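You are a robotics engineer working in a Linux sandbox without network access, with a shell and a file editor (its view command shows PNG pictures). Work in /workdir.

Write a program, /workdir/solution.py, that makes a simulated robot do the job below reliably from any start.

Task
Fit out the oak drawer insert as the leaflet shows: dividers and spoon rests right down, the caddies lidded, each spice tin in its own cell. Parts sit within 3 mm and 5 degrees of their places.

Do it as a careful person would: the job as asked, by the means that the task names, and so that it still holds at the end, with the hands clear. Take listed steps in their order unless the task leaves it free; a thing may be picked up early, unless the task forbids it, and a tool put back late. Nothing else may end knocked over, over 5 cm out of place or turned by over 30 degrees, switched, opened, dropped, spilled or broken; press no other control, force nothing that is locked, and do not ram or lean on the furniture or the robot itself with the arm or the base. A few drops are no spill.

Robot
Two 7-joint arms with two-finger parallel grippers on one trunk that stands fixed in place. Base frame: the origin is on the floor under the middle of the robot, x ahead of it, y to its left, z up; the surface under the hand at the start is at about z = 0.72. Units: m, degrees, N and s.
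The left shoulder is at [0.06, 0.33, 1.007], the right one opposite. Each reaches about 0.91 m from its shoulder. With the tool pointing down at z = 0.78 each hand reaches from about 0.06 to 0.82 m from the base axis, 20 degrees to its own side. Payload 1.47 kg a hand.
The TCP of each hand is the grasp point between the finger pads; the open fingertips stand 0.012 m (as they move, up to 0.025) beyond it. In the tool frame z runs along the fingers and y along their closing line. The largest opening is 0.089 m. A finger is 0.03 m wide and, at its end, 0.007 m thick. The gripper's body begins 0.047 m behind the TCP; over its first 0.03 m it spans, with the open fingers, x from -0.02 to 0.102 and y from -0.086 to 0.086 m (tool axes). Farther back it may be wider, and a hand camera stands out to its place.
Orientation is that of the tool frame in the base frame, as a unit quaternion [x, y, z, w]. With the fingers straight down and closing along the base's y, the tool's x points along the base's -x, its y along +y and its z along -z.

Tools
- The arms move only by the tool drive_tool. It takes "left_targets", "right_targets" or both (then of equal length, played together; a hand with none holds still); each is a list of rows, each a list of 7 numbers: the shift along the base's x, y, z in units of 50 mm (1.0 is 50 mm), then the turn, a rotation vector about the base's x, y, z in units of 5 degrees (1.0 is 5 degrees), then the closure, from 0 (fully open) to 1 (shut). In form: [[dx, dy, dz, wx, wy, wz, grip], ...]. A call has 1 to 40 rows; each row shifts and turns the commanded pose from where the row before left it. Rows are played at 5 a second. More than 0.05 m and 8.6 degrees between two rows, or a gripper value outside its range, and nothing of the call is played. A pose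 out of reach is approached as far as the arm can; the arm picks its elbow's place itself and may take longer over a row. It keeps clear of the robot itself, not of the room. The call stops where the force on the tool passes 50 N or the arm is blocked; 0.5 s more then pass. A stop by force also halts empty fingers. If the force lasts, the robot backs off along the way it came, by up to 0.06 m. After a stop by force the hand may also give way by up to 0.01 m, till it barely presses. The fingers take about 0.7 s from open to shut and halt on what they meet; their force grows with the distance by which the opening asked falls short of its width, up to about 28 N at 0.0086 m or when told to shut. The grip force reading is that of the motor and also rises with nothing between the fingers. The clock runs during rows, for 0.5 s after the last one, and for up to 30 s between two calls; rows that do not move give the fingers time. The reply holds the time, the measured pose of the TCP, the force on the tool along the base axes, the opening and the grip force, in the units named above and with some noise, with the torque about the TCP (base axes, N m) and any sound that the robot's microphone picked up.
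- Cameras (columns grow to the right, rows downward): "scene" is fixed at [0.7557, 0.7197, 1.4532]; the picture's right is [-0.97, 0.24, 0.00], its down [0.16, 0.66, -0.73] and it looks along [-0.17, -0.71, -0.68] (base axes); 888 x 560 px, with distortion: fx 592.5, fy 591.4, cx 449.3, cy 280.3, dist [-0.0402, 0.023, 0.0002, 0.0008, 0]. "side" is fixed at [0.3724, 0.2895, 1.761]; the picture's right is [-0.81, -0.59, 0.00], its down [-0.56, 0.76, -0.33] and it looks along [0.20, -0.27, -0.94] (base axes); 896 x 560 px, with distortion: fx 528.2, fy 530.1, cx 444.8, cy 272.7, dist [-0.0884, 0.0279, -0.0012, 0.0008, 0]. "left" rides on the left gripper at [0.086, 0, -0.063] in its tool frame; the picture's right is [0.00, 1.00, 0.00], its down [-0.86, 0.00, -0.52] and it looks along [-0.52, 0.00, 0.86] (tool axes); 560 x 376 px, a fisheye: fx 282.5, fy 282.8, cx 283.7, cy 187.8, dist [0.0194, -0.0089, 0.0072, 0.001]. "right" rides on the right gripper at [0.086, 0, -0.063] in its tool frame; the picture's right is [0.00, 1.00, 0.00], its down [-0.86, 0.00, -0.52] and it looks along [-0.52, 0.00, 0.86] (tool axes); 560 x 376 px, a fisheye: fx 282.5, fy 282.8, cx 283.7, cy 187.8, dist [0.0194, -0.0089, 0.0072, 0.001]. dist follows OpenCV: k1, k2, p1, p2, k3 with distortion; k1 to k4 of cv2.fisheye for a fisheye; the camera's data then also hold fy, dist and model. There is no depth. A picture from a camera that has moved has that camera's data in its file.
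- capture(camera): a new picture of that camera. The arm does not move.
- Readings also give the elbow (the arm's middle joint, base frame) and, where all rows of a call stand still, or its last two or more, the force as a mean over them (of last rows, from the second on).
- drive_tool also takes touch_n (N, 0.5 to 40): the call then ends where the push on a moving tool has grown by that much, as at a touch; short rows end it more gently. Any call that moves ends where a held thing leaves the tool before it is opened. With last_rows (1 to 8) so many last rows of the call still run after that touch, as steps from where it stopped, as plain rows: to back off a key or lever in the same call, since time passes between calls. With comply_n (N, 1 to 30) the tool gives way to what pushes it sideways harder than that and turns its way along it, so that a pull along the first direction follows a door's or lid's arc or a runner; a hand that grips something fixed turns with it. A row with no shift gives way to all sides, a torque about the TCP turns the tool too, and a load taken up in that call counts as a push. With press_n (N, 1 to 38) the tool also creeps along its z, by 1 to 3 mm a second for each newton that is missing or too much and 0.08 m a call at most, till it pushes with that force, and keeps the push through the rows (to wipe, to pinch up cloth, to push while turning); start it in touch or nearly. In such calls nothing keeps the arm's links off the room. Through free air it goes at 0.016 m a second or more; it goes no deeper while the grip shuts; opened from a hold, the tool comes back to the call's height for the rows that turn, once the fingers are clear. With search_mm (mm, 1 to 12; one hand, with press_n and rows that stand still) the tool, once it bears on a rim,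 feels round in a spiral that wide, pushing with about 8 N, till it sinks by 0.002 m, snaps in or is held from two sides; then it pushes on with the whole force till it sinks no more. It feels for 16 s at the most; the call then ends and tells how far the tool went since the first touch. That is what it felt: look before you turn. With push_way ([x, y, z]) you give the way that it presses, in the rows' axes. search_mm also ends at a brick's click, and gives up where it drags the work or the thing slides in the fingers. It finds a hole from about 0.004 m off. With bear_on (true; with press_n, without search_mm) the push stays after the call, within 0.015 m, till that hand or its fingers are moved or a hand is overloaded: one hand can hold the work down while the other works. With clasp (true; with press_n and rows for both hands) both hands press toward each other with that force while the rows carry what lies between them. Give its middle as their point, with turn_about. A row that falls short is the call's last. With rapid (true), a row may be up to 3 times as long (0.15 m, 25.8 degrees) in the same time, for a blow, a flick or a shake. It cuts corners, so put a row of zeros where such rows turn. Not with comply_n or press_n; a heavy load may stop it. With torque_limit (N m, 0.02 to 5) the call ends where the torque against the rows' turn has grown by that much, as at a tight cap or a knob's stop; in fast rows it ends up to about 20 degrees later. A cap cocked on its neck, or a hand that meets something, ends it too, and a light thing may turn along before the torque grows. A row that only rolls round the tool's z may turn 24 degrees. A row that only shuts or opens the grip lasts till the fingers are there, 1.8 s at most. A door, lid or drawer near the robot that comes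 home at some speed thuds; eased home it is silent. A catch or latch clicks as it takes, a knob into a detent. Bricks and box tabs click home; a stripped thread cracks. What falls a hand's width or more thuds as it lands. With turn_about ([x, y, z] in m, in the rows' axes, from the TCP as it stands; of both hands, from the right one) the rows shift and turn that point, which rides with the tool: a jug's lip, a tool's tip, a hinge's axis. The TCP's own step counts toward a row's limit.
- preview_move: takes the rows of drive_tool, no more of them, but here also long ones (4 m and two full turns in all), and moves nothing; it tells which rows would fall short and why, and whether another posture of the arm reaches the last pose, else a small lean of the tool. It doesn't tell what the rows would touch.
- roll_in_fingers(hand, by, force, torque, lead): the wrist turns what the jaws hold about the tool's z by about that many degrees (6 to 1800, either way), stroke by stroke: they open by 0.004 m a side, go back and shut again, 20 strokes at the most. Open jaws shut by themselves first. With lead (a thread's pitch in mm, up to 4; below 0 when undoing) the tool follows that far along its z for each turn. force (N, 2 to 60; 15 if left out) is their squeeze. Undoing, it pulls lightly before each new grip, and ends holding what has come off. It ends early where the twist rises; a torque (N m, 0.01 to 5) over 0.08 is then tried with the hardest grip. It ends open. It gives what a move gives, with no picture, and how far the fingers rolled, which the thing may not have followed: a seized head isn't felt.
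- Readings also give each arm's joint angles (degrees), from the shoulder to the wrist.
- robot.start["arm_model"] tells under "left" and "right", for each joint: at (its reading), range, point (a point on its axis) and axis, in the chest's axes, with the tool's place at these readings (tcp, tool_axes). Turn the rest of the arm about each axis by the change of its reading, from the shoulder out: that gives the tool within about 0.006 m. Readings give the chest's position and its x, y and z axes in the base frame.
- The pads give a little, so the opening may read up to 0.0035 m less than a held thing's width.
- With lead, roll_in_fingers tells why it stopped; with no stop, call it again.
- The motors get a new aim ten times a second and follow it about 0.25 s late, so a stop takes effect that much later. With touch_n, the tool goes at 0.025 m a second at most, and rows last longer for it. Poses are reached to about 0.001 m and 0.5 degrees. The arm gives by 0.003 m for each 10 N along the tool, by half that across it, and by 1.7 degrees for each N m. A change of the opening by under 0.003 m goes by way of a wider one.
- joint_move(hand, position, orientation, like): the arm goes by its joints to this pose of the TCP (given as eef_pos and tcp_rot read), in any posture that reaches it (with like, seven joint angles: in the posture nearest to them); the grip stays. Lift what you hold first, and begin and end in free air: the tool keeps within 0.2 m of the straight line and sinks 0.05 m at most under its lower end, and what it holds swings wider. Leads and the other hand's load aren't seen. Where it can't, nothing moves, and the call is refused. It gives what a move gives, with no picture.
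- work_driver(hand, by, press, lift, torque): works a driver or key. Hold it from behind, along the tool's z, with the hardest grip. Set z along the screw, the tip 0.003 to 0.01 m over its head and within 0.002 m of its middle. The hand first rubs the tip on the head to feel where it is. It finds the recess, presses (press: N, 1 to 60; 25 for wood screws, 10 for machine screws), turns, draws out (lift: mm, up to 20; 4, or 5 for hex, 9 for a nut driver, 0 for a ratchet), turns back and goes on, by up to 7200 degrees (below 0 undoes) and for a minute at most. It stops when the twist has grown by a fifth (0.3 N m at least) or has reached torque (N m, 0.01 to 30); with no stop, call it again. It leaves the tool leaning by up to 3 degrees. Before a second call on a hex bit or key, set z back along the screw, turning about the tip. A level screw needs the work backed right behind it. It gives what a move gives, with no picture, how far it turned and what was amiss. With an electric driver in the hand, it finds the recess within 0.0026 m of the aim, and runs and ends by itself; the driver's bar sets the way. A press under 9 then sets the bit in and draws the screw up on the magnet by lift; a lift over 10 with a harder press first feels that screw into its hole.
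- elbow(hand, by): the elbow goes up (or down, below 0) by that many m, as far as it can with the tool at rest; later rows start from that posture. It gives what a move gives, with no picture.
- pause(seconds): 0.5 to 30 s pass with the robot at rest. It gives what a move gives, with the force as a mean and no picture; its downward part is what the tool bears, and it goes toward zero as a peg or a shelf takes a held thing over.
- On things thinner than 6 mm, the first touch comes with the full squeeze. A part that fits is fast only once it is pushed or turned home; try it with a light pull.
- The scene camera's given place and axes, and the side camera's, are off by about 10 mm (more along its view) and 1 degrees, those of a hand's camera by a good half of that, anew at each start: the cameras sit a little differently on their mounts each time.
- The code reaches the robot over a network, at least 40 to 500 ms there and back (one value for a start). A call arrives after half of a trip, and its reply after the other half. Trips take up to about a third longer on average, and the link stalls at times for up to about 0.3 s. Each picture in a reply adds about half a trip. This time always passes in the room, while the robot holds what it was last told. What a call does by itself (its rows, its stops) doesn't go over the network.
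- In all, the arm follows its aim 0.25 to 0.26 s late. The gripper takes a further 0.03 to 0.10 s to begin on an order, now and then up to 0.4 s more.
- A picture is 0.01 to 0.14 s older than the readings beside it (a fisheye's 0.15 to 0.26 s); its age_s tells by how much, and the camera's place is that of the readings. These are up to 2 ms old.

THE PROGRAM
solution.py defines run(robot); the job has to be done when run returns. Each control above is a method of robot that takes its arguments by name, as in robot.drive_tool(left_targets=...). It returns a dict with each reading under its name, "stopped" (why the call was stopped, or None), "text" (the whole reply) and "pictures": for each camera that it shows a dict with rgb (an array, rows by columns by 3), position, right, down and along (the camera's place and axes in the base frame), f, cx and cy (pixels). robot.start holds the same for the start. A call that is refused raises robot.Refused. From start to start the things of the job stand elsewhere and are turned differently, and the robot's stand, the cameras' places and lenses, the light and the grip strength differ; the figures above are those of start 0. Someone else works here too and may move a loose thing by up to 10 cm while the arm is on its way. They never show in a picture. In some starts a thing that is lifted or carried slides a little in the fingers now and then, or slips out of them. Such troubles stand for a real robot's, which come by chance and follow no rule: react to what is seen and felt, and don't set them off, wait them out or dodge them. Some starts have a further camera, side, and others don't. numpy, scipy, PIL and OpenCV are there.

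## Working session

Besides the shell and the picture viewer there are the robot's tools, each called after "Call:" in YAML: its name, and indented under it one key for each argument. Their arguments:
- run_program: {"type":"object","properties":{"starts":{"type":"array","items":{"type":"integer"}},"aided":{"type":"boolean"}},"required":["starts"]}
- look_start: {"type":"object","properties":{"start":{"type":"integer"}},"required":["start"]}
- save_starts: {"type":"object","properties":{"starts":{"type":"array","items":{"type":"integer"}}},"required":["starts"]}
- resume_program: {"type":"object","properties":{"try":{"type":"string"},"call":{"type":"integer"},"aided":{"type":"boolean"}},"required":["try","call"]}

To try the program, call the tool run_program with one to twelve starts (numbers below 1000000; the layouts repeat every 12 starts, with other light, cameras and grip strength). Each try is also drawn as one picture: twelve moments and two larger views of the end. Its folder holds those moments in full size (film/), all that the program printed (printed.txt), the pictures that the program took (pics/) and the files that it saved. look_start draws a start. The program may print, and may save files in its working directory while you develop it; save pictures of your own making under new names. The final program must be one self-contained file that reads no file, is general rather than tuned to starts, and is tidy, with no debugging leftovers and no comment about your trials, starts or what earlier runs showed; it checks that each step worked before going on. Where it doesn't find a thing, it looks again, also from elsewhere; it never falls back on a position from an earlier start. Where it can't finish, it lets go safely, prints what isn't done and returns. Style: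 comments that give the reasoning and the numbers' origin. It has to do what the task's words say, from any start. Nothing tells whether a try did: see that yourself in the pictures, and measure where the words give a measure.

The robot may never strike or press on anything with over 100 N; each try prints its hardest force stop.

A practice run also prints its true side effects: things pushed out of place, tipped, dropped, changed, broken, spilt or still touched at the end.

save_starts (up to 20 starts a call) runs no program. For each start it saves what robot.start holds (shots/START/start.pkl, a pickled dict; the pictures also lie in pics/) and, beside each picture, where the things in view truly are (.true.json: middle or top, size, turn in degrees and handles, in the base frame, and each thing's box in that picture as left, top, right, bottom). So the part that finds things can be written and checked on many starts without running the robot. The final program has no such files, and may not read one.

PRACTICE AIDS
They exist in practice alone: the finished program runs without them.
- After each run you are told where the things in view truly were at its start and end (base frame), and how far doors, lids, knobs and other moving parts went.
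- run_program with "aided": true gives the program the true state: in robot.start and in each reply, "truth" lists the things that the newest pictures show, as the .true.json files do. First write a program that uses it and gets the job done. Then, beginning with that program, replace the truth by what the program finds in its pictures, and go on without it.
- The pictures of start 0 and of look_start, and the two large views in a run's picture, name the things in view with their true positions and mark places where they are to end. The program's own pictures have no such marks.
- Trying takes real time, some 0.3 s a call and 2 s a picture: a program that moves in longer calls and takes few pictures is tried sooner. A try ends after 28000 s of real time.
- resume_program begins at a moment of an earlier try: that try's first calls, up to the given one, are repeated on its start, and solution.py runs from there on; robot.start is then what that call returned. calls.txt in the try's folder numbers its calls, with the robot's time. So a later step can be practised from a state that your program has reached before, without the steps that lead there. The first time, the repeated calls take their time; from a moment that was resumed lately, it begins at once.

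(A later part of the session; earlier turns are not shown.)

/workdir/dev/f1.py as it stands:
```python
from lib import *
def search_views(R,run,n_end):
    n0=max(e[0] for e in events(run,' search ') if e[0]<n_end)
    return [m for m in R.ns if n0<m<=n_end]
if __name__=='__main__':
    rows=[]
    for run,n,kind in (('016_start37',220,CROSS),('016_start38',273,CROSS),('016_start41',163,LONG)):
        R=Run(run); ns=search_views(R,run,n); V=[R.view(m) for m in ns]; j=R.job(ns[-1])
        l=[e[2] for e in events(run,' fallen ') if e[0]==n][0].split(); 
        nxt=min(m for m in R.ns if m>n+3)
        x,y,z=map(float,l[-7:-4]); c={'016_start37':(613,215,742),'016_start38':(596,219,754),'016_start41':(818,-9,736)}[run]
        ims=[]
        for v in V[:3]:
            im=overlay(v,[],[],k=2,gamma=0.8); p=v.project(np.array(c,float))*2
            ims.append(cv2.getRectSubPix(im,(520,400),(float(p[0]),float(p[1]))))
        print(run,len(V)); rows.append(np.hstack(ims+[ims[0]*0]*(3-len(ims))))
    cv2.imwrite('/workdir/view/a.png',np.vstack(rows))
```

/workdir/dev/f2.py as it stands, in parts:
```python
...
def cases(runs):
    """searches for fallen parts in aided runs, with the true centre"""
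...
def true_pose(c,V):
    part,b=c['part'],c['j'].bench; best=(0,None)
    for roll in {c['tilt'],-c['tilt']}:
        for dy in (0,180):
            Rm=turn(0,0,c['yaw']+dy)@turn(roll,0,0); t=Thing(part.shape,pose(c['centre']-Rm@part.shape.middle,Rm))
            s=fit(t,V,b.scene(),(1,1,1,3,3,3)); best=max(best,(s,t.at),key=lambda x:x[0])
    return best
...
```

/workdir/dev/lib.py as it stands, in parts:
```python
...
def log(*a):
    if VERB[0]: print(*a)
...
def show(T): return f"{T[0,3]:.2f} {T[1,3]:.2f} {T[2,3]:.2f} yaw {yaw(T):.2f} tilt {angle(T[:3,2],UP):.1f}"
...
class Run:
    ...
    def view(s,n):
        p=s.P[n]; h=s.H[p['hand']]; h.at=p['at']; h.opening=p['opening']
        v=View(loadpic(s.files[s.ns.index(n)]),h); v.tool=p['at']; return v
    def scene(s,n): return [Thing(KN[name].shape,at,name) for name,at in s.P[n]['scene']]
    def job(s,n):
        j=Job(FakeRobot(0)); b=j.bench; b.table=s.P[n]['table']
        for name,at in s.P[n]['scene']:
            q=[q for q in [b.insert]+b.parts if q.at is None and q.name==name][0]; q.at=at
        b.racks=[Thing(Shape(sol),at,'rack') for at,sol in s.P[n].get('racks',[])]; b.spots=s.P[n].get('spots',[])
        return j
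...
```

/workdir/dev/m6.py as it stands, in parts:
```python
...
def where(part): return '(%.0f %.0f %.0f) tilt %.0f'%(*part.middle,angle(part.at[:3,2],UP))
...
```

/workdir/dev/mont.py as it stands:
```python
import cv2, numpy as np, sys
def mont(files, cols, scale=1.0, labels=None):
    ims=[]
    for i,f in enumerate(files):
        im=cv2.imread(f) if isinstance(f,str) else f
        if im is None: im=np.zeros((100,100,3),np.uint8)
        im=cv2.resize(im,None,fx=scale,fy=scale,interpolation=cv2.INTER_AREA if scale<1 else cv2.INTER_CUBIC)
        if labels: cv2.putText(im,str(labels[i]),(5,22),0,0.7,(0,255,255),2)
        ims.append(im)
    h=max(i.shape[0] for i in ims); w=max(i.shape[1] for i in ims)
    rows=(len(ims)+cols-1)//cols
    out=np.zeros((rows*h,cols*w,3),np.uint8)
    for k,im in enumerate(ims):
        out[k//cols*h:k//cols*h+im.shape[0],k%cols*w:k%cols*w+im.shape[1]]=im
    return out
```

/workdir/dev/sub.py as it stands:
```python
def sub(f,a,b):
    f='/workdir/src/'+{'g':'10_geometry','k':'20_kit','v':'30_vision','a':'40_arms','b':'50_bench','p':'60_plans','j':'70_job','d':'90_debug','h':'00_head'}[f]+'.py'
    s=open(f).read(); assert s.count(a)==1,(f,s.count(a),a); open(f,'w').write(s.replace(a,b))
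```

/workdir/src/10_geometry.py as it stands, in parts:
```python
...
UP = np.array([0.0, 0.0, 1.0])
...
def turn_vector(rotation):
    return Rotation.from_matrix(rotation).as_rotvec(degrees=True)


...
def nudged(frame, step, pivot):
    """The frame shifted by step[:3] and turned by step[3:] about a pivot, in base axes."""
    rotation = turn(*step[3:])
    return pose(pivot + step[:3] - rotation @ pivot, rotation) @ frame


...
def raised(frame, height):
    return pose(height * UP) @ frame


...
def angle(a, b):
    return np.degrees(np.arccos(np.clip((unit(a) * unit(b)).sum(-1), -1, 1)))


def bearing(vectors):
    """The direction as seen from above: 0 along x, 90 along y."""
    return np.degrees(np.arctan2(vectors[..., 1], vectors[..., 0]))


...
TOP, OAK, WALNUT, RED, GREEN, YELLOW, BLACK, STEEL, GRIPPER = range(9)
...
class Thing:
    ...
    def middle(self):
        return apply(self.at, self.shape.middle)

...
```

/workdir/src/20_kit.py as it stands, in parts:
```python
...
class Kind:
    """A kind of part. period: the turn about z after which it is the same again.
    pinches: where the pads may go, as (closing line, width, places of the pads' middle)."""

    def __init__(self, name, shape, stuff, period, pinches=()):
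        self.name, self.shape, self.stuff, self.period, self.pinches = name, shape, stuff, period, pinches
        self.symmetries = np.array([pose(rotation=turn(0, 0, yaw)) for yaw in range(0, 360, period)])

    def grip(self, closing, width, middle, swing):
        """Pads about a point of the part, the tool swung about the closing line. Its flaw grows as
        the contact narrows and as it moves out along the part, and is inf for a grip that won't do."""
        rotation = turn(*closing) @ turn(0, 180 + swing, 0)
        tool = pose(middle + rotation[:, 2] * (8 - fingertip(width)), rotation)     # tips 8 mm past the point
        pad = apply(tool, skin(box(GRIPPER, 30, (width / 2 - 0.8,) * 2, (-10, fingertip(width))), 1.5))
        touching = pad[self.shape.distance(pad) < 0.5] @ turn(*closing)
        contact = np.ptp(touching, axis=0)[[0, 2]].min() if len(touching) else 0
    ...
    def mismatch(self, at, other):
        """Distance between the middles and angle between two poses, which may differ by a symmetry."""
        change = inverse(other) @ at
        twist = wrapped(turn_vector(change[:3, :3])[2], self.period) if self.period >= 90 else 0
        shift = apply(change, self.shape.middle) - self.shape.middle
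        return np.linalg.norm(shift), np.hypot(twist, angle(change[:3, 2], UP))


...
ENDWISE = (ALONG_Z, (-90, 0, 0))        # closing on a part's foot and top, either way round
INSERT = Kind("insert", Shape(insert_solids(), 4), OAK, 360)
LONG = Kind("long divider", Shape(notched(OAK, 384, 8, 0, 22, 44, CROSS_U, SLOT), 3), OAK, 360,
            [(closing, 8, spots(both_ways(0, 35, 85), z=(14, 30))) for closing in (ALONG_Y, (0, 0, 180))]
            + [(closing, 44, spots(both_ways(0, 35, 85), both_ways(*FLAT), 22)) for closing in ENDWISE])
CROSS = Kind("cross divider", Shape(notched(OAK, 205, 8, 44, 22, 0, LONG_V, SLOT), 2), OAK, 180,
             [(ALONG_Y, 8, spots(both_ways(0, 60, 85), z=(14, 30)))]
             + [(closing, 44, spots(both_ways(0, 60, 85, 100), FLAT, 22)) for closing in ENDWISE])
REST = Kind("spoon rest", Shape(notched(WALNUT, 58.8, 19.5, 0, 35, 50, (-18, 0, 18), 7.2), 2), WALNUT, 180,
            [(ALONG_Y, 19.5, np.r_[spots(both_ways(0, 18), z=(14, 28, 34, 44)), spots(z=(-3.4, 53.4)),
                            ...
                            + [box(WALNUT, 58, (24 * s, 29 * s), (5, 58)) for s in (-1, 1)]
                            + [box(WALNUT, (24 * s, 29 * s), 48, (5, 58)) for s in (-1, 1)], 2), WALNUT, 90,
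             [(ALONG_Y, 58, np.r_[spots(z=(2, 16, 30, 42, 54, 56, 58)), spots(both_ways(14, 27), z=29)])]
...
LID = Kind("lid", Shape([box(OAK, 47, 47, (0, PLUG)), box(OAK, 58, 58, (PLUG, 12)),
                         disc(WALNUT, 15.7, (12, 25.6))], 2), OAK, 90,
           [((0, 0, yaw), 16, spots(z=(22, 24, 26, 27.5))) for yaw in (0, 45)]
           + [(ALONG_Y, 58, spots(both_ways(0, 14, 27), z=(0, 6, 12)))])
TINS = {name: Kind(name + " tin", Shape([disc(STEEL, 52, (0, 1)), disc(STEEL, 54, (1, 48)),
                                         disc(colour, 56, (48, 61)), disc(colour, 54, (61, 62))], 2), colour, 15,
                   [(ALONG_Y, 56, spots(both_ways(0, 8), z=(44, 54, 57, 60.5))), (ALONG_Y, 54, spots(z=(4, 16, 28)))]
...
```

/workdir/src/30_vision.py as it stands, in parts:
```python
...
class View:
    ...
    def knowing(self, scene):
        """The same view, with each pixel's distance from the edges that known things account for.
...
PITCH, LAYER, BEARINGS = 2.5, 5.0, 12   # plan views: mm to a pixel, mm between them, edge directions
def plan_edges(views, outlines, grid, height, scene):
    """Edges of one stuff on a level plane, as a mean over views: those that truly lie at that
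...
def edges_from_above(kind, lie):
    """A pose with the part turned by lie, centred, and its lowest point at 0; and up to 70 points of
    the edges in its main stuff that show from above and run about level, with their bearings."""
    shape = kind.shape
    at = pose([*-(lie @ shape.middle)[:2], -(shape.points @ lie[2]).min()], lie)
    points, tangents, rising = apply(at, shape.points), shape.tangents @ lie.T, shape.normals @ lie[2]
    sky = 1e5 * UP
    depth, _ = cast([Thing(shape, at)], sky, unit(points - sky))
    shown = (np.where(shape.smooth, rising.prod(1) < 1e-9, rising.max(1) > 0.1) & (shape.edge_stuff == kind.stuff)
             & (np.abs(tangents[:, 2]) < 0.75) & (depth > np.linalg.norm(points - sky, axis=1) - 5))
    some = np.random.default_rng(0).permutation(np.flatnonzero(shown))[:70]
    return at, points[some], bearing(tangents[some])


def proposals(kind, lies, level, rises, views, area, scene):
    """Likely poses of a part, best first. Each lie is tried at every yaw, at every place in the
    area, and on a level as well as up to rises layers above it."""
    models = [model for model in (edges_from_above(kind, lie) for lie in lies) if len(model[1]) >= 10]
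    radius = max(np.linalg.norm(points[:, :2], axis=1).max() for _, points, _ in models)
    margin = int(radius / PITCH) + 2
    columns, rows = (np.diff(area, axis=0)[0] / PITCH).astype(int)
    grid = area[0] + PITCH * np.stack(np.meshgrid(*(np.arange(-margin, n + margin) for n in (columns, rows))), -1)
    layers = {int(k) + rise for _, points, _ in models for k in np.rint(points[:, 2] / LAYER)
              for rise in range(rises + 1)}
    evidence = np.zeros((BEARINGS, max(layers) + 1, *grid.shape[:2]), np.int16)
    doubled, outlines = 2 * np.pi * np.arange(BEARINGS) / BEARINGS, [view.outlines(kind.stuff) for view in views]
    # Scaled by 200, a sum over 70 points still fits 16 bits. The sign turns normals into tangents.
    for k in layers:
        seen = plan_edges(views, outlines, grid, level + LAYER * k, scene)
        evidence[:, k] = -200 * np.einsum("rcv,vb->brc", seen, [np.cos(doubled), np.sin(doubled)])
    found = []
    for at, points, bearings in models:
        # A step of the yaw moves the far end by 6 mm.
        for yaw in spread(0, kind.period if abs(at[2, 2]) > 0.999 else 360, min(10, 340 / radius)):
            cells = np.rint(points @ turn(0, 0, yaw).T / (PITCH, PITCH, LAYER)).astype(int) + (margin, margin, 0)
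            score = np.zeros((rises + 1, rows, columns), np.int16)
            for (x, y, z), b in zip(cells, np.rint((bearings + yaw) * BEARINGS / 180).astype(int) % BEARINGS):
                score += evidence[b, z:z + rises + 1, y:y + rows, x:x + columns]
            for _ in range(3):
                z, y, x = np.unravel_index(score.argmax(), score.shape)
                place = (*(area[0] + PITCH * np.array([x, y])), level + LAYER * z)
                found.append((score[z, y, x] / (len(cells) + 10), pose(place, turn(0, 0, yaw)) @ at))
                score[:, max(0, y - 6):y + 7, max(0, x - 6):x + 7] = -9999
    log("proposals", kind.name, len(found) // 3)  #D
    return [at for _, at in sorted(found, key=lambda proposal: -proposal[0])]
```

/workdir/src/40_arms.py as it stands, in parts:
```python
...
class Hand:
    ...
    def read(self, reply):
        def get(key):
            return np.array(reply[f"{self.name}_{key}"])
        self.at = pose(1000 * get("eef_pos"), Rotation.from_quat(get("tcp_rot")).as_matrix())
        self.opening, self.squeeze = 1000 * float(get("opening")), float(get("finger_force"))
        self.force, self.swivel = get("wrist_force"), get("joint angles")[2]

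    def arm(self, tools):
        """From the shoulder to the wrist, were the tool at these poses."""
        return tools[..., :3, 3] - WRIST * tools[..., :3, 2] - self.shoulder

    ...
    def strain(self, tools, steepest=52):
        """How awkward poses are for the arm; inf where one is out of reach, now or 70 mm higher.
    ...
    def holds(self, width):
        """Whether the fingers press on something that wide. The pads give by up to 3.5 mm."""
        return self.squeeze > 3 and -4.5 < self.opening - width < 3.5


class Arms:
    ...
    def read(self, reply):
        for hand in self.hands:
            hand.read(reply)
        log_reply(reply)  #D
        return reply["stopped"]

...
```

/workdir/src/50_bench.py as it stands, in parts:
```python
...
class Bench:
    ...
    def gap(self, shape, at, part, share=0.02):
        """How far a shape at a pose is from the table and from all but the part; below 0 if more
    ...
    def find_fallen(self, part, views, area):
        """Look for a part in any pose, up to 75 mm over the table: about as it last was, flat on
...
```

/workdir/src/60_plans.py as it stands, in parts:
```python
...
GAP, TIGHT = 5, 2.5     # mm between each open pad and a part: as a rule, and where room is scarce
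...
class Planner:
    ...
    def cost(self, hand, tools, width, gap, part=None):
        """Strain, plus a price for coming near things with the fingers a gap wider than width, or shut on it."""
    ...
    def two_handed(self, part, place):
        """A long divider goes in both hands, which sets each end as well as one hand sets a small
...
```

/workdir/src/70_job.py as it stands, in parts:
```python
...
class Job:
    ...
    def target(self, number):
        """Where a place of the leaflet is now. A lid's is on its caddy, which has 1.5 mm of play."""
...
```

View /workdir/view/a.png

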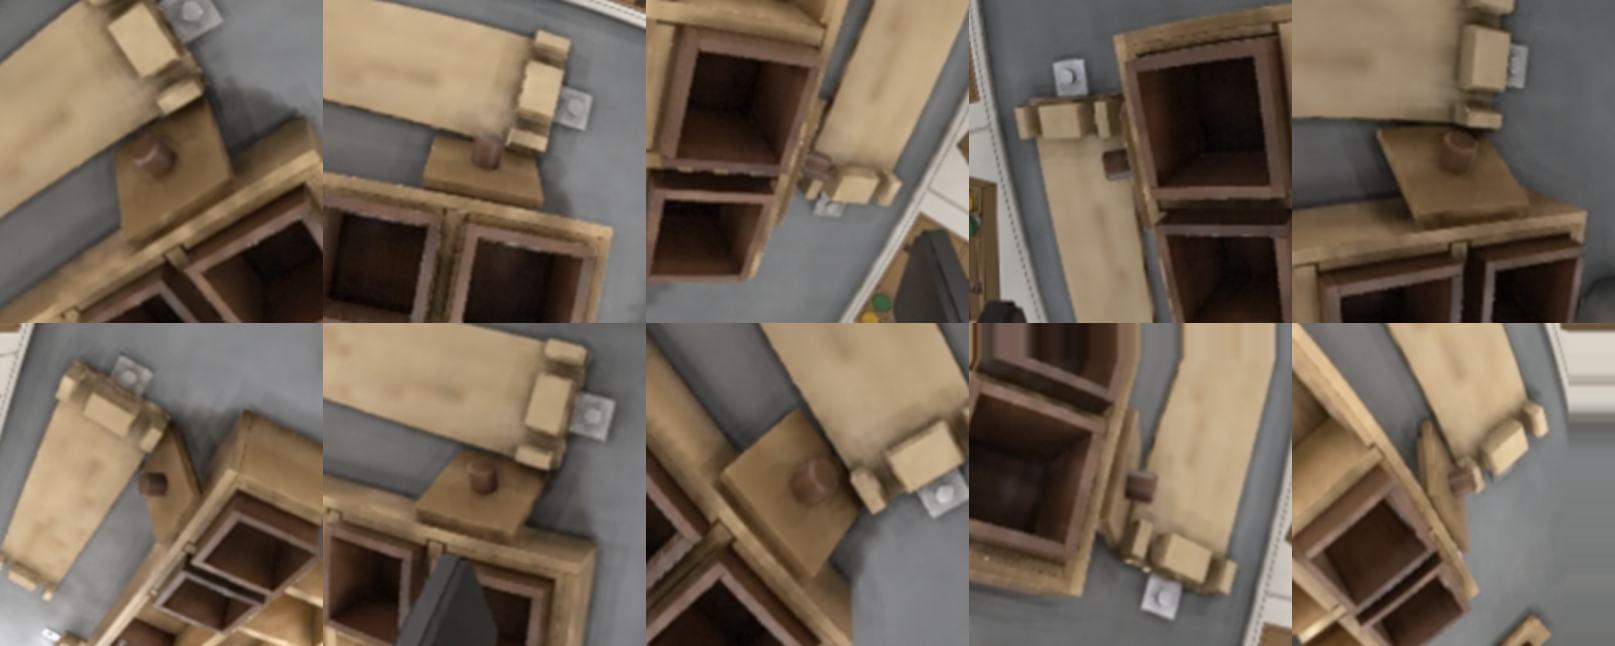

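```bash
cd /workdir/dev; cat f2.py; cat > q2.py <<'E'
from f2 import *
import lib
C=list(cases(['020_start87']))
for c in C:
    if c['part'].kind is not LID or c['n']>700: continue
    V=[c['R'].view(m) for m in c['ns']]; b=c['j'].bench; part=c['part']
    K=[v.knowing(b.scene()) for v in V]
    s,at=true_pose(c,K); print(c['n'],c['centre'],c['tilt'],'true',round(s,2),show(at),at[2,:3].round(2),'gap',b.gap(part.shape,at,part))
    area=np.array([c['spot'][:2]-130,c['spot'][:2]+130])
    P=proposals(LID,LID.lies,b.table,12,K,area,b.scene())
    print(len(LID.lies),[(i,np.round(LID.mismatch(p,at)).tolist(),round(b.gap(LID.shape,raised(p,3),part,.25),1)) for i,p in enumerate(P) if np.less(LID.mismatch(p,at),(10,25)).all()][:6])
    pickle.dump(at,open('lid87.pkl','wb'))
E
timeout 550 python3 q2.py
```

```text
from f1 import *
import ast
NAME={v:k for k,v in KD.items()}
def cases(runs):
    """searches for fallen parts in aided runs, with the true centre"""
    for run in runs:
        R=Run(run); txt=open(f'/workdir/runs/{run}/log.txt').read().split('\n'); seen=[]
        for n,_,l in events(run,' search '):
            name=re.search(r'search (.*?) \[',l).group(1); spot=np.array(re.search(r'\[(.*)\]',l).group(1).split(),float); kind=KN[name]
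            nxt=min([e[0] for e in events(run,' fallen ') if e[0]>n],default=None)
            if nxt is None: continue
            ns=[m for m in R.ns if n<m<=nxt]; j=R.job(ns[-1]); known=[p.middle for p in j.bench.parts if p.kind is kind and p.at is not None]
            T=[t for m in ns for t in R.P[m]['truth'] or [] if t['name']==NAME[kind] and all(np.linalg.norm(np.array(t['centre'])*1e3-k)>8 for k in known)]
            if not T: continue
            t=T[-1]; key=(tuple(t['centre']),tuple(spot))
            if sum(np.allclose(k[0],key[0],atol=0.003) for k in seen)>=2: continue
            seen.append(key)
            for p in j.bench.parts:
                if p.at is not None and j.bench.insert.beside(p.middle[None])[0]<0: p.place=0; p.seat=inverse(j.bench.insert.at)@p.at
            part=[p for p in j.bench.parts if p.kind is kind and p.at is None][0]
            prev=max(m for m in R.ns if m<n)
            yield dict(run=run,n=n,R=R,ns=ns,j=j,part=part,spot=spot,centre=np.array(t['centre'])*1e3,yaw=t['yaw'],tilt=t['tilt'])
def true_pose(c,V):
    part,b=c['part'],c['j'].bench; best=(0,None)
    for roll in {c['tilt'],-c['tilt']}:
        for dy in (0,180):
            Rm=turn(0,0,c['yaw']+dy)@turn(roll,0,0); t=Thing(part.shape,pose(c['centre']-Rm@part.shape.middle,Rm))
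            s=fit(t,V,b.scene(),(1,1,1,3,3,3)); best=max(best,(s,t.at),key=lambda x:x[0])
    return best
if __name__=='__main__':
    for c in cases(sys.argv[1:]):
        if c['part'].kind not in (LONG,CROSS): continue
        V=[c['R'].view(m) for m in c['ns']]; s,at=true_pose(c,V); b=c['j'].bench
        print(c['run'],c['n'],c['part'].name,c['spot'],c['centre'],c['tilt'],len(V),'true score %.2f gap %.1f'%(s,b.gap(c['part'].shape,at,c['part'])),(apply(at,c['part'].shape.middle)-c['centre']).round(1),[int(support(Thing(c['part'].shape,at),[v],b.scene())[1]) for v in V])Traceback (most recent call last):
  File "/workdir/dev/q2.py", line 3, in <module>
    C=list(cases(['020_start87']))
  File "/workdir/dev/f2.py", line 20, in cases
    part=[p for p in j.bench.parts if p.kind is kind and p.at is None][0]
         ~~~~~~~~~~~~~~~~~~~~~~~~~~~~~~~~~~~~~~~~~~~~~~~~~~~~~~~~~~~~~^^^
IndexError: list index out of range
```

```bash
cd /workdir/dev; sed -i 's/^            part=\[p for p in j.bench.parts if p.kind is kind and p.at is None\]\[0\]/            part=next((p for p in j.bench.parts if p.kind is kind and p.at is None),None)\n            if part is None: continue/' f2.py; timeout 550 python3 q2.py
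```

```text
634 [ 719. -127.  748.] 58 true 0.66 707.67 -128.09 741.27 yaw -85.63 tilt 57.8 [-0.   -0.85  0.53] gap 0
26 [(27, [9.0, 22.0], 3.0), (66, [8.0, 23.0], 2.2)]
652 [ 719. -127.  748.] 58 true 0.67 707.54 -127.91 741.09 yaw -86.11 tilt 57.2 [ 0.   -0.84  0.54] gap 0
26 [(594, [6.0, 18.0], 0)]
```

```bash
cd /workdir; cp -r src src_020; cd dev; cat > q3.py <<'E'
from f2 import *
import lib
runs=[os.path.basename(r) for r in sorted(glob.glob('/workdir/runs/01[5-9]_*')+glob.glob('/workdir/runs/020_*')) if 'search lid' in open(r+'/log.txt').read() and os.path.exists('/workdir/dev/keep/'+os.path.basename(r))]
k=int(sys.argv[1]); i=0
for c in cases(runs):
    if c['part'].kind is not LID: continue
    i+=1
    if i%2!=k: continue
    V=[c['R'].view(m) for m in c['ns']]; b=c['j'].bench; part=c['part']; t0=time.time()
    L=[]; lib.log=lambda *a: L.append(a)
    b.find_fallen(part,V,np.array([c['spot'][:2]-130,c['spot'][:2]+130]))
    err=None if part.at is None else (np.linalg.norm(part.middle-c['centre']).round(1),round(angle(part.at[:3,2],UP)-c['tilt']))
    print(c['run'][-2:],c['n'],c['centre'],c['tilt'],[a[3] for a in L if a[0]=='hunt'],err,'BAD' if not err or err[0]>3 or abs(err[1])>8 else '','%.0fs'%(time.time()-t0),flush=True)
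E
(python3 q3.py 0 > o1.txt 2>&1 &); timeout 550 python3 q3.py 1 > o2.txt 2>&1; sleep 15; sort o1.txt o2.txt; grep -n "\.stuff\b" ../src/*.py | cut -c1-170
```

```text
35 522 [ 747. -398.  733.] 0 [0.73] (0.7, 0)  3s
36 521 [ 723. -233.  733.] 0 [0.66] (1.1, 0)  4s
39 617 [ 765. -232.  733.] 0 [0.72] (1.4, 0)  3s
42 498 [ 691. -102.  803.] 0 [0.75] (0.3, 0)  7s
55 710 [ 667. -242.  733.] 0 [0.67] (0.4, 0)  6s
56 532 [ 779. -271.  733.] 0 [0.73] (0.6, 0)  3s
56 576 [ 735. -358.  733.] 0 [0.73] (0.7, 0)  4s
58 719 [ 785. -287.  733.] 0 [0.68] (1.6, 0)  4s
58 746 [ 702. -203.  733.] 0 [0.67] (0.9, 0)  7s
59 1278 [368. -13. 733.] 0 [0.67] (0.4, 0)  5s
59 835 [ 729. -446.  733.] 0 [0.7] (1.4, 0)  5s
60 604 [ 678. -179.  733.] 0 [0.75] (0.6, 0)  7s
62 583 [ 601. -217.  750.] 83 [0.6, 0.66] (1.3, 0)  14s
63 593 [ 754. -227.  733.] 0 [0.57, 0.57] (0.5, 0)  19s
64 520 [ 717. -284.  733.] 0 [0.69] (0.8, 0)  3s
65 549 [ 740. -364.  733.] 0 [0.73] (1.0, 0)  4s
65 579 [ 741. -364.  733.] 0 [0.71] (1.0, 0)  4s
67 551 [ 720. -100.  735.] 157 [0.38, 0.77] (1.0, -1)  14s
67 579 [ 713. -155.  735.] 147 [0.37, 0.76] (1.1, 0)  14s
72 731 [ 705. -347.  733.] 0 [0.66] (0.5, 0)  4s
76 724 [ 761. -345.  733.] 0 [0.75] (1.2, 0)  4s
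79 776 [ 676. -284.  735.] 147 [0.26, 0.68] (1.1, 0)  15s
79 838 [369.   1. 733.] 0 [0.74] (0.5, 0)  4s
80 549 [ 746. -223.  733.] 0 [0.66] (0.6, 0)  4s
81 634 [ 786. -279.  733.] 0 [0.74] (1.1, 0)  3s
83 536 [ 734. -349.  733.] 0 [0.75] (0.5, 0)  4s
84 647 [ 705. -188.  733.] 0 [0.63, 0.63] (0.9, 0)  17s
87 634 [ 719. -127.  748.] 58 [0.21, 0.39] None BAD 26s
87 652 [ 719. -127.  748.] 58 [0.0, 0.29] None BAD 17s
87 914 [ 713. -287.  733.] 0 [0.71] (1.3, 0)  3s
../src/10_geometry.py:106:        self.stuff, self.round, extents = map(np.array, zip(*solids))
../src/10_geometry.py:117:        for centre, half, is_round, stuff in zip(self.centres, self.halves, self.round, self.stuff):
../src/10_geometry.py:163:        return depth.min(1), self.stuff[depth.argmin(1)]
../src/20_kit.py:101:        self.name, self.shape, self.stuff, self.period, self.pinches = name, shape, stuff, period, pinches
../src/30_vision.py:343:    shown = (np.where(shape.smooth, rising.prod(1) < 1e-9, rising.max(1) > 0.1) & (shape.edge_stuff == kind.stuff)
../src/30_vision.py:360:    doubled, outlines = 2 * np.pi * np.arange(BEARINGS) / BEARINGS, [view.outlines(kind.stuff) for view in views]
../src/90_debug.py:25:                          racks=[(t.at, list(zip(t.shape.stuff, t.shape.round, np.stack([t.shape.centres - t.shape.halves, t.shape.centres + t.shape
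```

```bash
cd /workdir/dev; cat > e7.py <<'E'
from sub import sub
sub('k','''    """A kind of part. period: the turn about z after which it is the same again.
    pinches: where the pads may go, as (closing line, width, places of the pads' middle)."""

    def __init__(self, name, shape, stuff, period, pinches=()):
        self.name, self.shape, self.stuff, self.period, self.pinches = name, shape, stuff, period, pinches
''','''    """A kind of part. period: the turn about z after which it is the same again.
    pinches: where the pads may go, as (closing line, width, places of the pads' middle)."""

    def __init__(self, name, shape, period, pinches=()):
        self.name, self.shape, self.period, self.pinches = name, shape, period, pinches
        self.stuffs = sorted(set(shape.stuff) - {STEEL})        # to spot it by: steel is as grey as the table
''')
sub('k','4), OAK, 360)','4), 360)')
sub('k','3), OAK, 360,','3), 360,')
sub('k','2), OAK, 180,','2), 180,')
sub('k','2), WALNUT, 180,','2), 180,')
sub('k','2), WALNUT, 90,','2), 90,')
sub('k','2), OAK, 90,','2), 90,')
sub('k','2), colour, 15,','2), 15,')
sub('v','''    the edges in its main stuff that show from above and run about level, with their bearings."""''','''    the edges that show from above and run about level, with their bearings and stuffs. Each stuff
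    gets an equal share: among oak things a lid's small walnut knob tells more than its board."""''')
sub('v','''    shown = (np.where(shape.smooth, rising.prod(1) < 1e-9, rising.max(1) > 0.1) & (shape.edge_stuff == kind.stuff)
             & (np.abs(tangents[:, 2]) < 0.75) & (depth > np.linalg.norm(points - sky, axis=1) - 5))
    some = np.random.default_rng(0).permutation(np.flatnonzero(shown))[:70]
    return at, points[some], bearing(tangents[some])
''','''    shown = (np.where(shape.smooth, rising.prod(1) < 1e-9, rising.max(1) > 0.1)
             & (np.abs(tangents[:, 2]) < 0.75) & (depth > np.linalg.norm(points - sky, axis=1) - 5))
    shuffled = np.random.default_rng(0).permutation(np.flatnonzero(shown))
    some = np.hstack([shuffled[shape.edge_stuff[shuffled] == stuff][:70 // len(kind.stuffs)] for stuff in kind.stuffs])
    return at, points[some], bearing(tangents[some]), shape.edge_stuff[some]
''')
sub('v','''    radius = max(np.linalg.norm(points[:, :2], axis=1).max() for _, points, _ in models)
''','''    every = np.vstack([model[1] for model in models])
    radius = np.linalg.norm(every[:, :2], axis=1).max()
''')
sub('v','''    layers = {int(k) + rise for _, points, _ in models for k in np.rint(points[:, 2] / LAYER)
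              for rise in range(rises + 1)}
    evidence = np.zeros((BEARINGS, max(layers) + 1, *grid.shape[:2]), np.int16)
    doubled, outlines = 2 * np.pi * np.arange(BEARINGS) / BEARINGS, [view.outlines(kind.stuff) for view in views]
    # Scaled by 200, a sum over 70 points still fits 16 bits. The sign turns normals into tangents.
    for k in layers:
        seen = plan_edges(views, outlines, grid, level + LAYER * k, scene)
        evidence[:, k] = -200 * np.einsum("rcv,vb->brc", seen, [np.cos(doubled), np.sin(doubled)])
    found = []
    for at, points, bearings in models:
''','''    layers = {int(k) + rise for k in np.rint(every[:, 2] / LAYER) for rise in range(rises + 1)}
    doubled, evidence, found = 2 * np.pi * np.arange(BEARINGS) / BEARINGS, {}, []
    for stuff in kind.stuffs:
        outlines = [view.outlines(stuff) for view in views]
        evidence[stuff] = np.zeros((BEARINGS, max(layers) + 1, *grid.shape[:2]), np.int16)
        # Scaled by 200, a sum over 70 points still fits 16 bits. The sign turns normals into tangents.
        for k in layers:
            seen = plan_edges(views, outlines, grid, level + LAYER * k, scene)
            evidence[stuff][:, k] = -200 * np.einsum("rcv,vb->brc", seen, [np.cos(doubled), np.sin(doubled)])
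    for at, points, bearings, stuffs in models:
''')
sub('v','''            for (x, y, z), b in zip(cells, np.rint((bearings + yaw) * BEARINGS / 180).astype(int) % BEARINGS):
                score += evidence[b, z:z + rises + 1, y:y + rows, x:x + columns]
''','''            sectors = np.rint((bearings + yaw) * BEARINGS / 180).astype(int) % BEARINGS
            for (x, y, z), sector, stuff in zip(cells, sectors, stuffs):
                score += evidence[stuff][sector, z:z + rises + 1, y:y + rows, x:x + columns]
''')
E
python3 e7.py; timeout 550 python3 q2.py; (python3 q3.py 0 > o1.txt 2>&1 &); timeout 400 python3 q3.py 1 > o2.txt 2>&1; sleep 15; sort o1.txt o2.txt | grep -v "733.\] 0 \[0.[67][0-9]*\] ("
```

```text
634 [ 719. -127.  748.] 58 true 0.66 707.67 -128.09 741.27 yaw -85.63 tilt 57.8 [-0.   -0.85  0.53] gap 0
26 [(0, [2.0, 13.0], 0), (1, [8.0, 22.0], 3.0), (2, [2.0, 10.0], 2.3), (8, [8.0, 23.0], 3.0), (15, [8.0, 23.0], 0.1), (20, [3.0, 13.0], 0)]
652 [ 719. -127.  748.] 58 true 0.67 707.54 -127.91 741.09 yaw -86.11 tilt 57.2 [ 0.   -0.84  0.54] gap 0
26 [(50, [7.0, 13.0], 0), (57, [2.0, 10.0], 2.4), (114, [3.0, 20.0], 0), (146, [2.0, 13.0], 0), (150, [8.0, 22.0], 1.4), (158, [8.0, 24.0], 2.3)]
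42 498 [ 691. -102.  803.] 0 [0.75] (0.3, 0)  7s
62 583 [ 601. -217.  750.] 83 [0.6, 0.66] (1.3, 0)  14s
63 593 [ 754. -227.  733.] 0 [0.57, 0.57] (0.5, 0)  11s
67 551 [ 720. -100.  735.] 157 [0.43, 0.77] (1.0, -1)  16s
67 579 [ 713. -155.  735.] 147 [0.37, 0.76] (1.1, 0)  16s
79 776 [ 676. -284.  735.] 147 [0.31, 0.68] (1.1, 0)  19s
84 647 [ 705. -188.  733.] 0 [0.63, 0.63] (0.9, 0)  19s
87 634 [ 719. -127.  748.] 58 [0.21, 0.65] (0.6, 0)  16s
87 652 [ 719. -127.  748.] 58 [0.18, 0.0] None BAD 14s
```

```bash
cd /workdir/dev; cat s1.py; (timeout 560 python3 s1.py 020_start79 020_start80 020_start81 020_start82 020_start83 020_start84 > o1.txt 2>&1 &); timeout 560 python3 s1.py 020_start85 020_start86 020_start87 020_start88 020_start89 020_start90 > o2.txt 2>&1; sleep 10; cut -c1-200 o1.txt o2.txt
```

```text
from lib import *
import lib
for run in sys.argv[1:]:
    R=Run(run); n0=R.ns[26]; ref=R.job(n0).bench; t0=time.process_time()
    V=[R.view(n) for n in R.ns[:26]]; b=Bench(); 
    ins=proposals(INSERT,[np.eye(3)],720,0,V[:16],BENCH,[])[0]
    e0=np.linalg.norm((ins-ref.insert.at)[:2,3]),abs(wrapped(yaw(ins)-yaw(ref.insert.at),180))
    b.insert.at=ref.insert.at; b.table=ref.table; L=[]; lib.log=lambda *a: L.append(a)
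    for part in 2*sorted(b.parts,key=lambda p:-p.shape.size.prod()):
        if part.at is None: b.find(part,V)
    errs=[(99,99) if p.at is None else min(p.kind.mismatch(p.at,q.at) for q in ref.parts if q.kind is p.kind and q.at is not None) for p in b.parts]
    print(run,'ins',np.round(e0,1),'max',np.round(np.max(errs,0),1),'scores',[a[2] for a in L if a[0]=='find'],'%.0fs'%(time.process_time()-t0),[p.name for p,e in zip(b.parts,errs) if e[0]>1.5 or e[1]>2],flush=True)
020_start79 ins [1.3 0.6] max [0. 0.] scores [0.75, 0.72, 0.73, 0.74, 0.68, 0.67, 0.57, 0.63, 0.68, 0.66, 0.64, 0.57, 0.8, 0.78, 0.77] 94s []
020_start80 ins [0.6 0.6] max [0. 0.] scores [0.78, 0.76, 0.79, 0.63, 0.68, 0.62, 0.62, 0.61, 0.71, 0.7, 0.64, 0.6, 0.71, 0.71, 0.66] 95s []
020_start81 ins [1.5 0.7] max [0. 0.] scores [0.82, 0.72, 0.83, 0.74, 0.71, 0.79, 0.61, 0.67, 0.74, 0.66, 0.59, 0.61, 0.76, 0.74, 0.69] 81s []
020_start82 ins [1.7 0.4] max [0. 0.] scores [0.73, 0.75, 0.81, 0.71, 0.75, 0.77, 0.64, 0.66, 0.7, 0.68, 0.61, 0.57, 0.79, 0.77, 0.76] 72s []
020_start83 ins [1.  0.5] max [0. 0.] scores [0.79, 0.78, 0.76, 0.7, 0.68, 0.7, 0.61, 0.63, 0.76, 0.66, 0.6, 0.57, 0.74, 0.69, 0.63] 83s []
020_start84 ins [1.5 0.3] max [0. 0.] scores [0.77, 0.67, 0.78, 0.6, 0.64, 0.55, 0.66, 0.64, 0.7, 0.64, 0.63, 0.54, 0.75, 0.72, 0.71] 74s []
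020_start85 ins [1.7 0.7] max [0. 0.] scores [0.8, 0.81, 0.79, 0.69, 0.71, 0.65, 0.69, 0.67, 0.74, 0.72, 0.6, 0.6, 0.78, 0.67, 0.67] 98s []
020_start86 ins [1.2 0.8] max [0. 0.] scores [0.75, 0.73, 0.74, 0.62, 0.59, 0.55, 0.6, 0.62, 0.61, 0.58, 0.54, 0.55, 0.75, 0.72, 0.63] 105s []
020_start87 ins [1.7 0.4] max [0. 0.] scores [0.8, 0.77, 0.79, 0.71, 0.71, 0.68, 0.67, 0.63, 0.73, 0.66, 0.62, 0.6, 0.84, 0.81, 0.8] 81s []
020_start88 ins [0.2 0.6] max [0. 0.] scores [0.78, 0.74, 0.78, 0.71, 0.62, 0.62, 0.64, 0.62, 0.71, 0.7, 0.6, 0.62, 0.8, 0.79, 0.74] 77s []
020_start89 ins [1.4 0.1] max [0. 0.] scores [0.77, 0.73, 0.78, 0.74, 0.66, 0.67, 0.64, 0.65, 0.7, 0.67, 0.65, 0.63, 0.82, 0.81, 0.78] 78s []
```

```bash
cd /workdir; ctx(){ grep -vE '  >|candidate|proposals|settle' runs/020_start$1/log.txt | grep -E "$3|MISHAP|====|plan |take over|NUDGE" | grep -B$4 -A$5 "$2" | sed -e 's/array(//g; s/ cpu[0-9]*//; s/^ *[0-9.]* //; s/  */ /g' | cut -c1-120; echo; }; ctx 79 "caddy isn't" "caddy" 5 5; ctx 85 "caddy isn't" "caddy" 4 4;  ctx 85 "met something" "caddy" 6 6; ctx 86 "met something" "long|insert" 7 3;  ctx 86 "thyme tin isn't" thyme 8 4; ctx 87 "cross divider isn't" cross 4 4
```

```text
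c632 ==== step 8 caddy
c632 accept caddy [302.77 0.03] [-123.5 -276.2 -11.9]
c632 plan caddy 10.5 58 {'right': ([82., 0., -0.]), [ 0., 0., 69.]))}
c638 truth walnut caddy (0.367, 0.0, 0.749) -73.0 90
c638 confirm caddy 0.59 [-3.28, 0.51, -0.24, -0.0, -0.0, 1.28]
c638 MISHAP the caddy isn't where it was
c638 search caddy [371. -0. 749.]
c660 fallen caddy 0.67 367.7 0.3 719.2 yaw -6.5 tilt 0.2
c660 ==== step 8 caddy
c660 accept caddy [306.66 90.21] [-125. -251.1 16. ]
c660 plan caddy 14.2 58 {'left': ([ -7., -2., -15.]), [ 0., 13., 5.]))}

c454 accept caddy [217.6 4.65] [190.2 104.9 -12.3]
c454 plan caddy 10.9 58 {'right': ([79., -0., 0.]), [ 0., -0., 69.]))}
c459 truth walnut caddy (0.642, -0.328, 0.749) -103.0 0
c459 confirm caddy 0.18 [-5.12, 3.21, -0.01, -0.0, -0.0, -1.7]
c459 MISHAP the caddy isn't where it was
c459 search caddy [ 696. -350. 749.]
c475 hunt 10 caddy 0.89 640.9 -327.3 719.8 yaw 77.5 tilt 0.0
c475 fallen caddy 0.89 640.9 -327.3 719.8 yaw 77.5 tilt 0.0
c475 ==== step 8 caddy

c506 fallen caddy 0.79 759.2 -336.5 761.8 yaw -128.0 tilt 103.8
c506 ==== step 8 caddy
c506 accept caddy [264.9 96.28] [159.9 204.9 22.7]
c506 plan caddy 19.3 58 {'right': ([-38., -10., -12.]), [-11., -7., 29.]))}
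c511 confirm caddy 0.89 [-0.91, 0.74, -0.04, -0.0, -0.0, 0.69]
c519 take over left [ 20. -28. 48.] 58 [ 3. -0. 55.]
c527 MISHAP the fingers met something by the caddy
c534 search caddy [334. -1. 755.]
c539 truth walnut caddy (0.334, -0.003, 0.749) -106.0 90
c554 fallen caddy 0.85 309.7 13.3 748.4 yaw -82.6 tilt 89.8
c554 ==== step 8 caddy
c554 accept caddy [316.25 99.19] [-125.6 -321.1 16.4]
c554 plan caddy 15.0 58 {'right': ([-35., 8., 12.]), [-13., 0., 5.]))}

c193 truth long divider (0.517, 0.015, 0.754) -100.0 0
c195 measure long divider 0.76 [-0.57, 0.27, -0.0, 0.0, -0.0, -0.08]
c195 accept long divider [0.63 0.08] [-0.2 -0.6 -0. ]
c195 ==== step 1 long divider
c195 accept long divider [207.56 9.67] [-22.1 206.2 -7.3]
c195 plan long divider 30.8 8 {'left': ([-90., -20., 0.]), [-164., 0., 49.])), 'right': ([90., 20., -0.]), [164., 0., 49
c201 confirm long divider 0.71 [-0.27, 0.15, 0.05, -0.0, 0.0, -0.11]
c205 MISHAP the fingers met something by the long divider
c205 search long divider [792. -10. 747.]
c220 fallen long divider 0.78 792.4 -9.6 725.0 yaw -90.1 tilt 1.3
c220 ==== step 1 long divider

c750 plan thyme tin 17.9 54 {'right': ([-72., -0., -0.]), [0., 0., 2.]))}
c754 confirm thyme tin 0.7 [0.49, 0.02, 0.1, 0.0, 0.0, -0.18]
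c762 take over left [-140. -35. -20.] 62 [ 0. 12. 31.]
c781 ==== step 13 thyme tin
c781 accept thyme tin [148.89 90. ] [ -43.6 -110.6 16.2]
c781 plan thyme tin 16.0 62 {'right': ([80., 7., -1.]), [ 2., 12., 31.]))}
c788 truth thyme tin (0.332, -0.025, 0.748) 85.0 89
c788 confirm thyme tin 0.32 [-0.64, -10.43, -0.07, 0.0, 0.0, 1.29]
c788 MISHAP the thyme tin isn't where it was
c788 search thyme tin [335. -0. 748.]
c810 hunt 10 thyme tin 0.61 361.6 -29.9 747.5 yaw -11.0 tilt 90.0
c810 hunt 24 thyme tin 0.61 361.6 -30.0 747.2 yaw -96.5 tilt 89.2
c810 fallen thyme tin 0.61 361.6 -29.9 747.5 yaw -11.0 tilt 90.0

c241 ==== step 2 cross divider
c241 accept cross divider [246.72 19.24] [-191. 146.6 19.2]
c241 plan cross divider 6.6 8 {'right': ([-1., 2., -9.]), [-2., 0., 47.]))}
c247 confirm cross divider 0.32 [0.23, -0.76, -0.0, 0.0, 0.0, 0.02]
c247 MISHAP the cross divider isn't where it was
c247 search cross divider [377. 3. 772.]
c267 fallen cross divider 0.7 383.6 3.7 750.9 yaw 178.3 tilt 17.4
c267 ==== step 2 cross divider
c267 accept cross divider [246.72 19.19] [-191. 146.7 19. ]
```

```bash
cd /workdir; ./raw 020 86 200 206 b | cut -c1-230; grep -E "^ *[0-9.]+ c2(2[0-9]|3[0-5]) .*(plan|confirm|MISHAP|lowered)" runs/020_start86/log.txt | cut -c1-200; grep -l "met something by the long" runs/01[0-9]_*/log.txt runs/020*/log.txt
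```

```text
 407.2 c200 > l [786.9, 155.1, 820.8] o89.0/0 F[0, 0, 0] j[-2, 63, -92, 285] r [786.5, -174.5, 818.3] o88.8/0 F[0, 0, 0] j[13, 60, -89, -313] 
 407.2 c201 confirm long divider 0.71 [-0.27, 0.15, 0.05, -0.0, 0.0, -0.11]
 410.4 c202 > l [786.9, 155.1, 820.9] o12.4/0 F[0, 0, 0] j[-2, 63, -92, 285] r [786.5, -174.6, 818.3] o13.2/0 F[0, 1, 0] j[13, 60, -89, -313] 
 412.4 c203 > l [788.1, 155.5, 801.7] o12.4/0 F[0, -1, -1] j[-1, 62, -93, 287] r [786.1, -171.9, 802.0] o13.2/0 F[0, 0, -1] j[13, 59, -89, -310] 
 413.8 c204 > l [787.7, 154.7, 801.2] o12.4/0 F[0, 0, 0] j[-1, 61, -93, 286] r [786.3, -173.6, 802.0] o13.2/0 F[0, 0, 0] j[13, 59, -89, -312] 
 415.6 c205 > l [787.2, 154.9, 793.7] o12.4/0 F[0, 0, 0] j[-1, 60, -93, 286] r [786.6, -173.9, 795.7] o13.2/0 F[0, 0, 0] j[13, 58, -89, -312] row 4 (right hand): touch
 415.6 c205 MISHAP the fingers met something by the long divider
 415.6 c205 search long divider [792. -10. 747.]
 417.5 c206 > l [786.4, 155.5, 869.6] o12.4/0 F[0, 0, 0] j[-1, 69, -90, 289] r [786.5, -173.9, 795.4] o13.2/0 F[0, 0, 0] j[13, 58, -89, -312] 
 447.8 c220 cpu134 plan long divider 58.5 8 {'left': (array([-90., -20.,  -1.]), array([-164.,    0.,   49.])), 'right': (array([90., 20., -1.]), array([164.,   0.,  49.]))}
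 459.7 c226 cpu134 confirm long divider 0.64 [0.21, 0.01, 0.01, -0.0, 0.0, -0.06]
runs/014_start19/log.txt
runs/016_start41/log.txt
runs/017_start49/log.txt
runs/020_start86/log.txt
```

```bash
cd /workdir; for r in 014_start19 016_start41 017_start49; do grep -B3 "met something by the long" runs/$r/log.txt | grep '  >' | tail -1 | cut -c1-170; done; for f in runs/0{15,17,18,19,20}_*/log.txt; do awk '/plan long divider/{p=1} p&&/confirm long/{c=1;next} c&&/  >/{match($0,/ o[0-9.]+/); printf "%d ", substr($0,RSTART+2,RLENGTH-2); p=0;c=0}' $f; done | tr ' ' '\n' | sort -n | uniq -c | tr '\n' ';'; cd dev; cat > q4.py <<'E'
from lib import *
R=Run('020_start86'); j=R.job(201); b=j.bench
part=max([p for p in b.parts if p.kind is LONG],key=lambda p:p.middle[0])
pl=j.planner.two_handed(part,j.target(1)); print(pl.cost,turn_vector(pl.lean[:3,:3]))
part.at=nudged(part.at,np.array([-0.27,0.15,0.05,0,0,-0.11]),part.middle)
for h,t in pl.holds.items():
    T=part.at@pl.lean@t; print(h.name,h.strain(T[None]),np.linalg.norm(h.arm(T)+70*UP),j.planner.cost(h,T[None],8,GAP,part))
E
python3 q4.py
```

```text
 316.1 c161 cpu88   > l [387.1, 44.6, 914.8] o44.2/26 F[0, 0, -2] j[33, 62, -49, 308] r [400.0, -400.1, 969.7] o88.6/0 F[0, -1, 0] j[-5, 64, -10, -326]  
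 730.1 c357 cpu258   > l [820.3, 140.0, 765.7] o0.1/17 F[1, 1, 1] j[12, 44, -85, 293] r [825.5, -298.0, 762.1] o0.0/18 F[0, 0, 0] j[6, 38, -17, -352] stopped in row 25 (l
 295.3 c172 cpu214   > l [831.1, 201.7, 755.4] o0.0/22 F[-1, 0, 0] j[-6, 29, 13, 269] r [831.1, -221.8, 758.7] o0.1/23 F[0, 0, 0] j[2, 29, 16, -291] stopped in row 24 (le
      5 12;      4 13;     98 17;     26 18;      3 88;      1 89;30.799991144787146 [6. 0. 0.]
left [inf] 712.0879936244309 [inf]
right [4.96937715] 708.4239723744332 [6.46937715]
```

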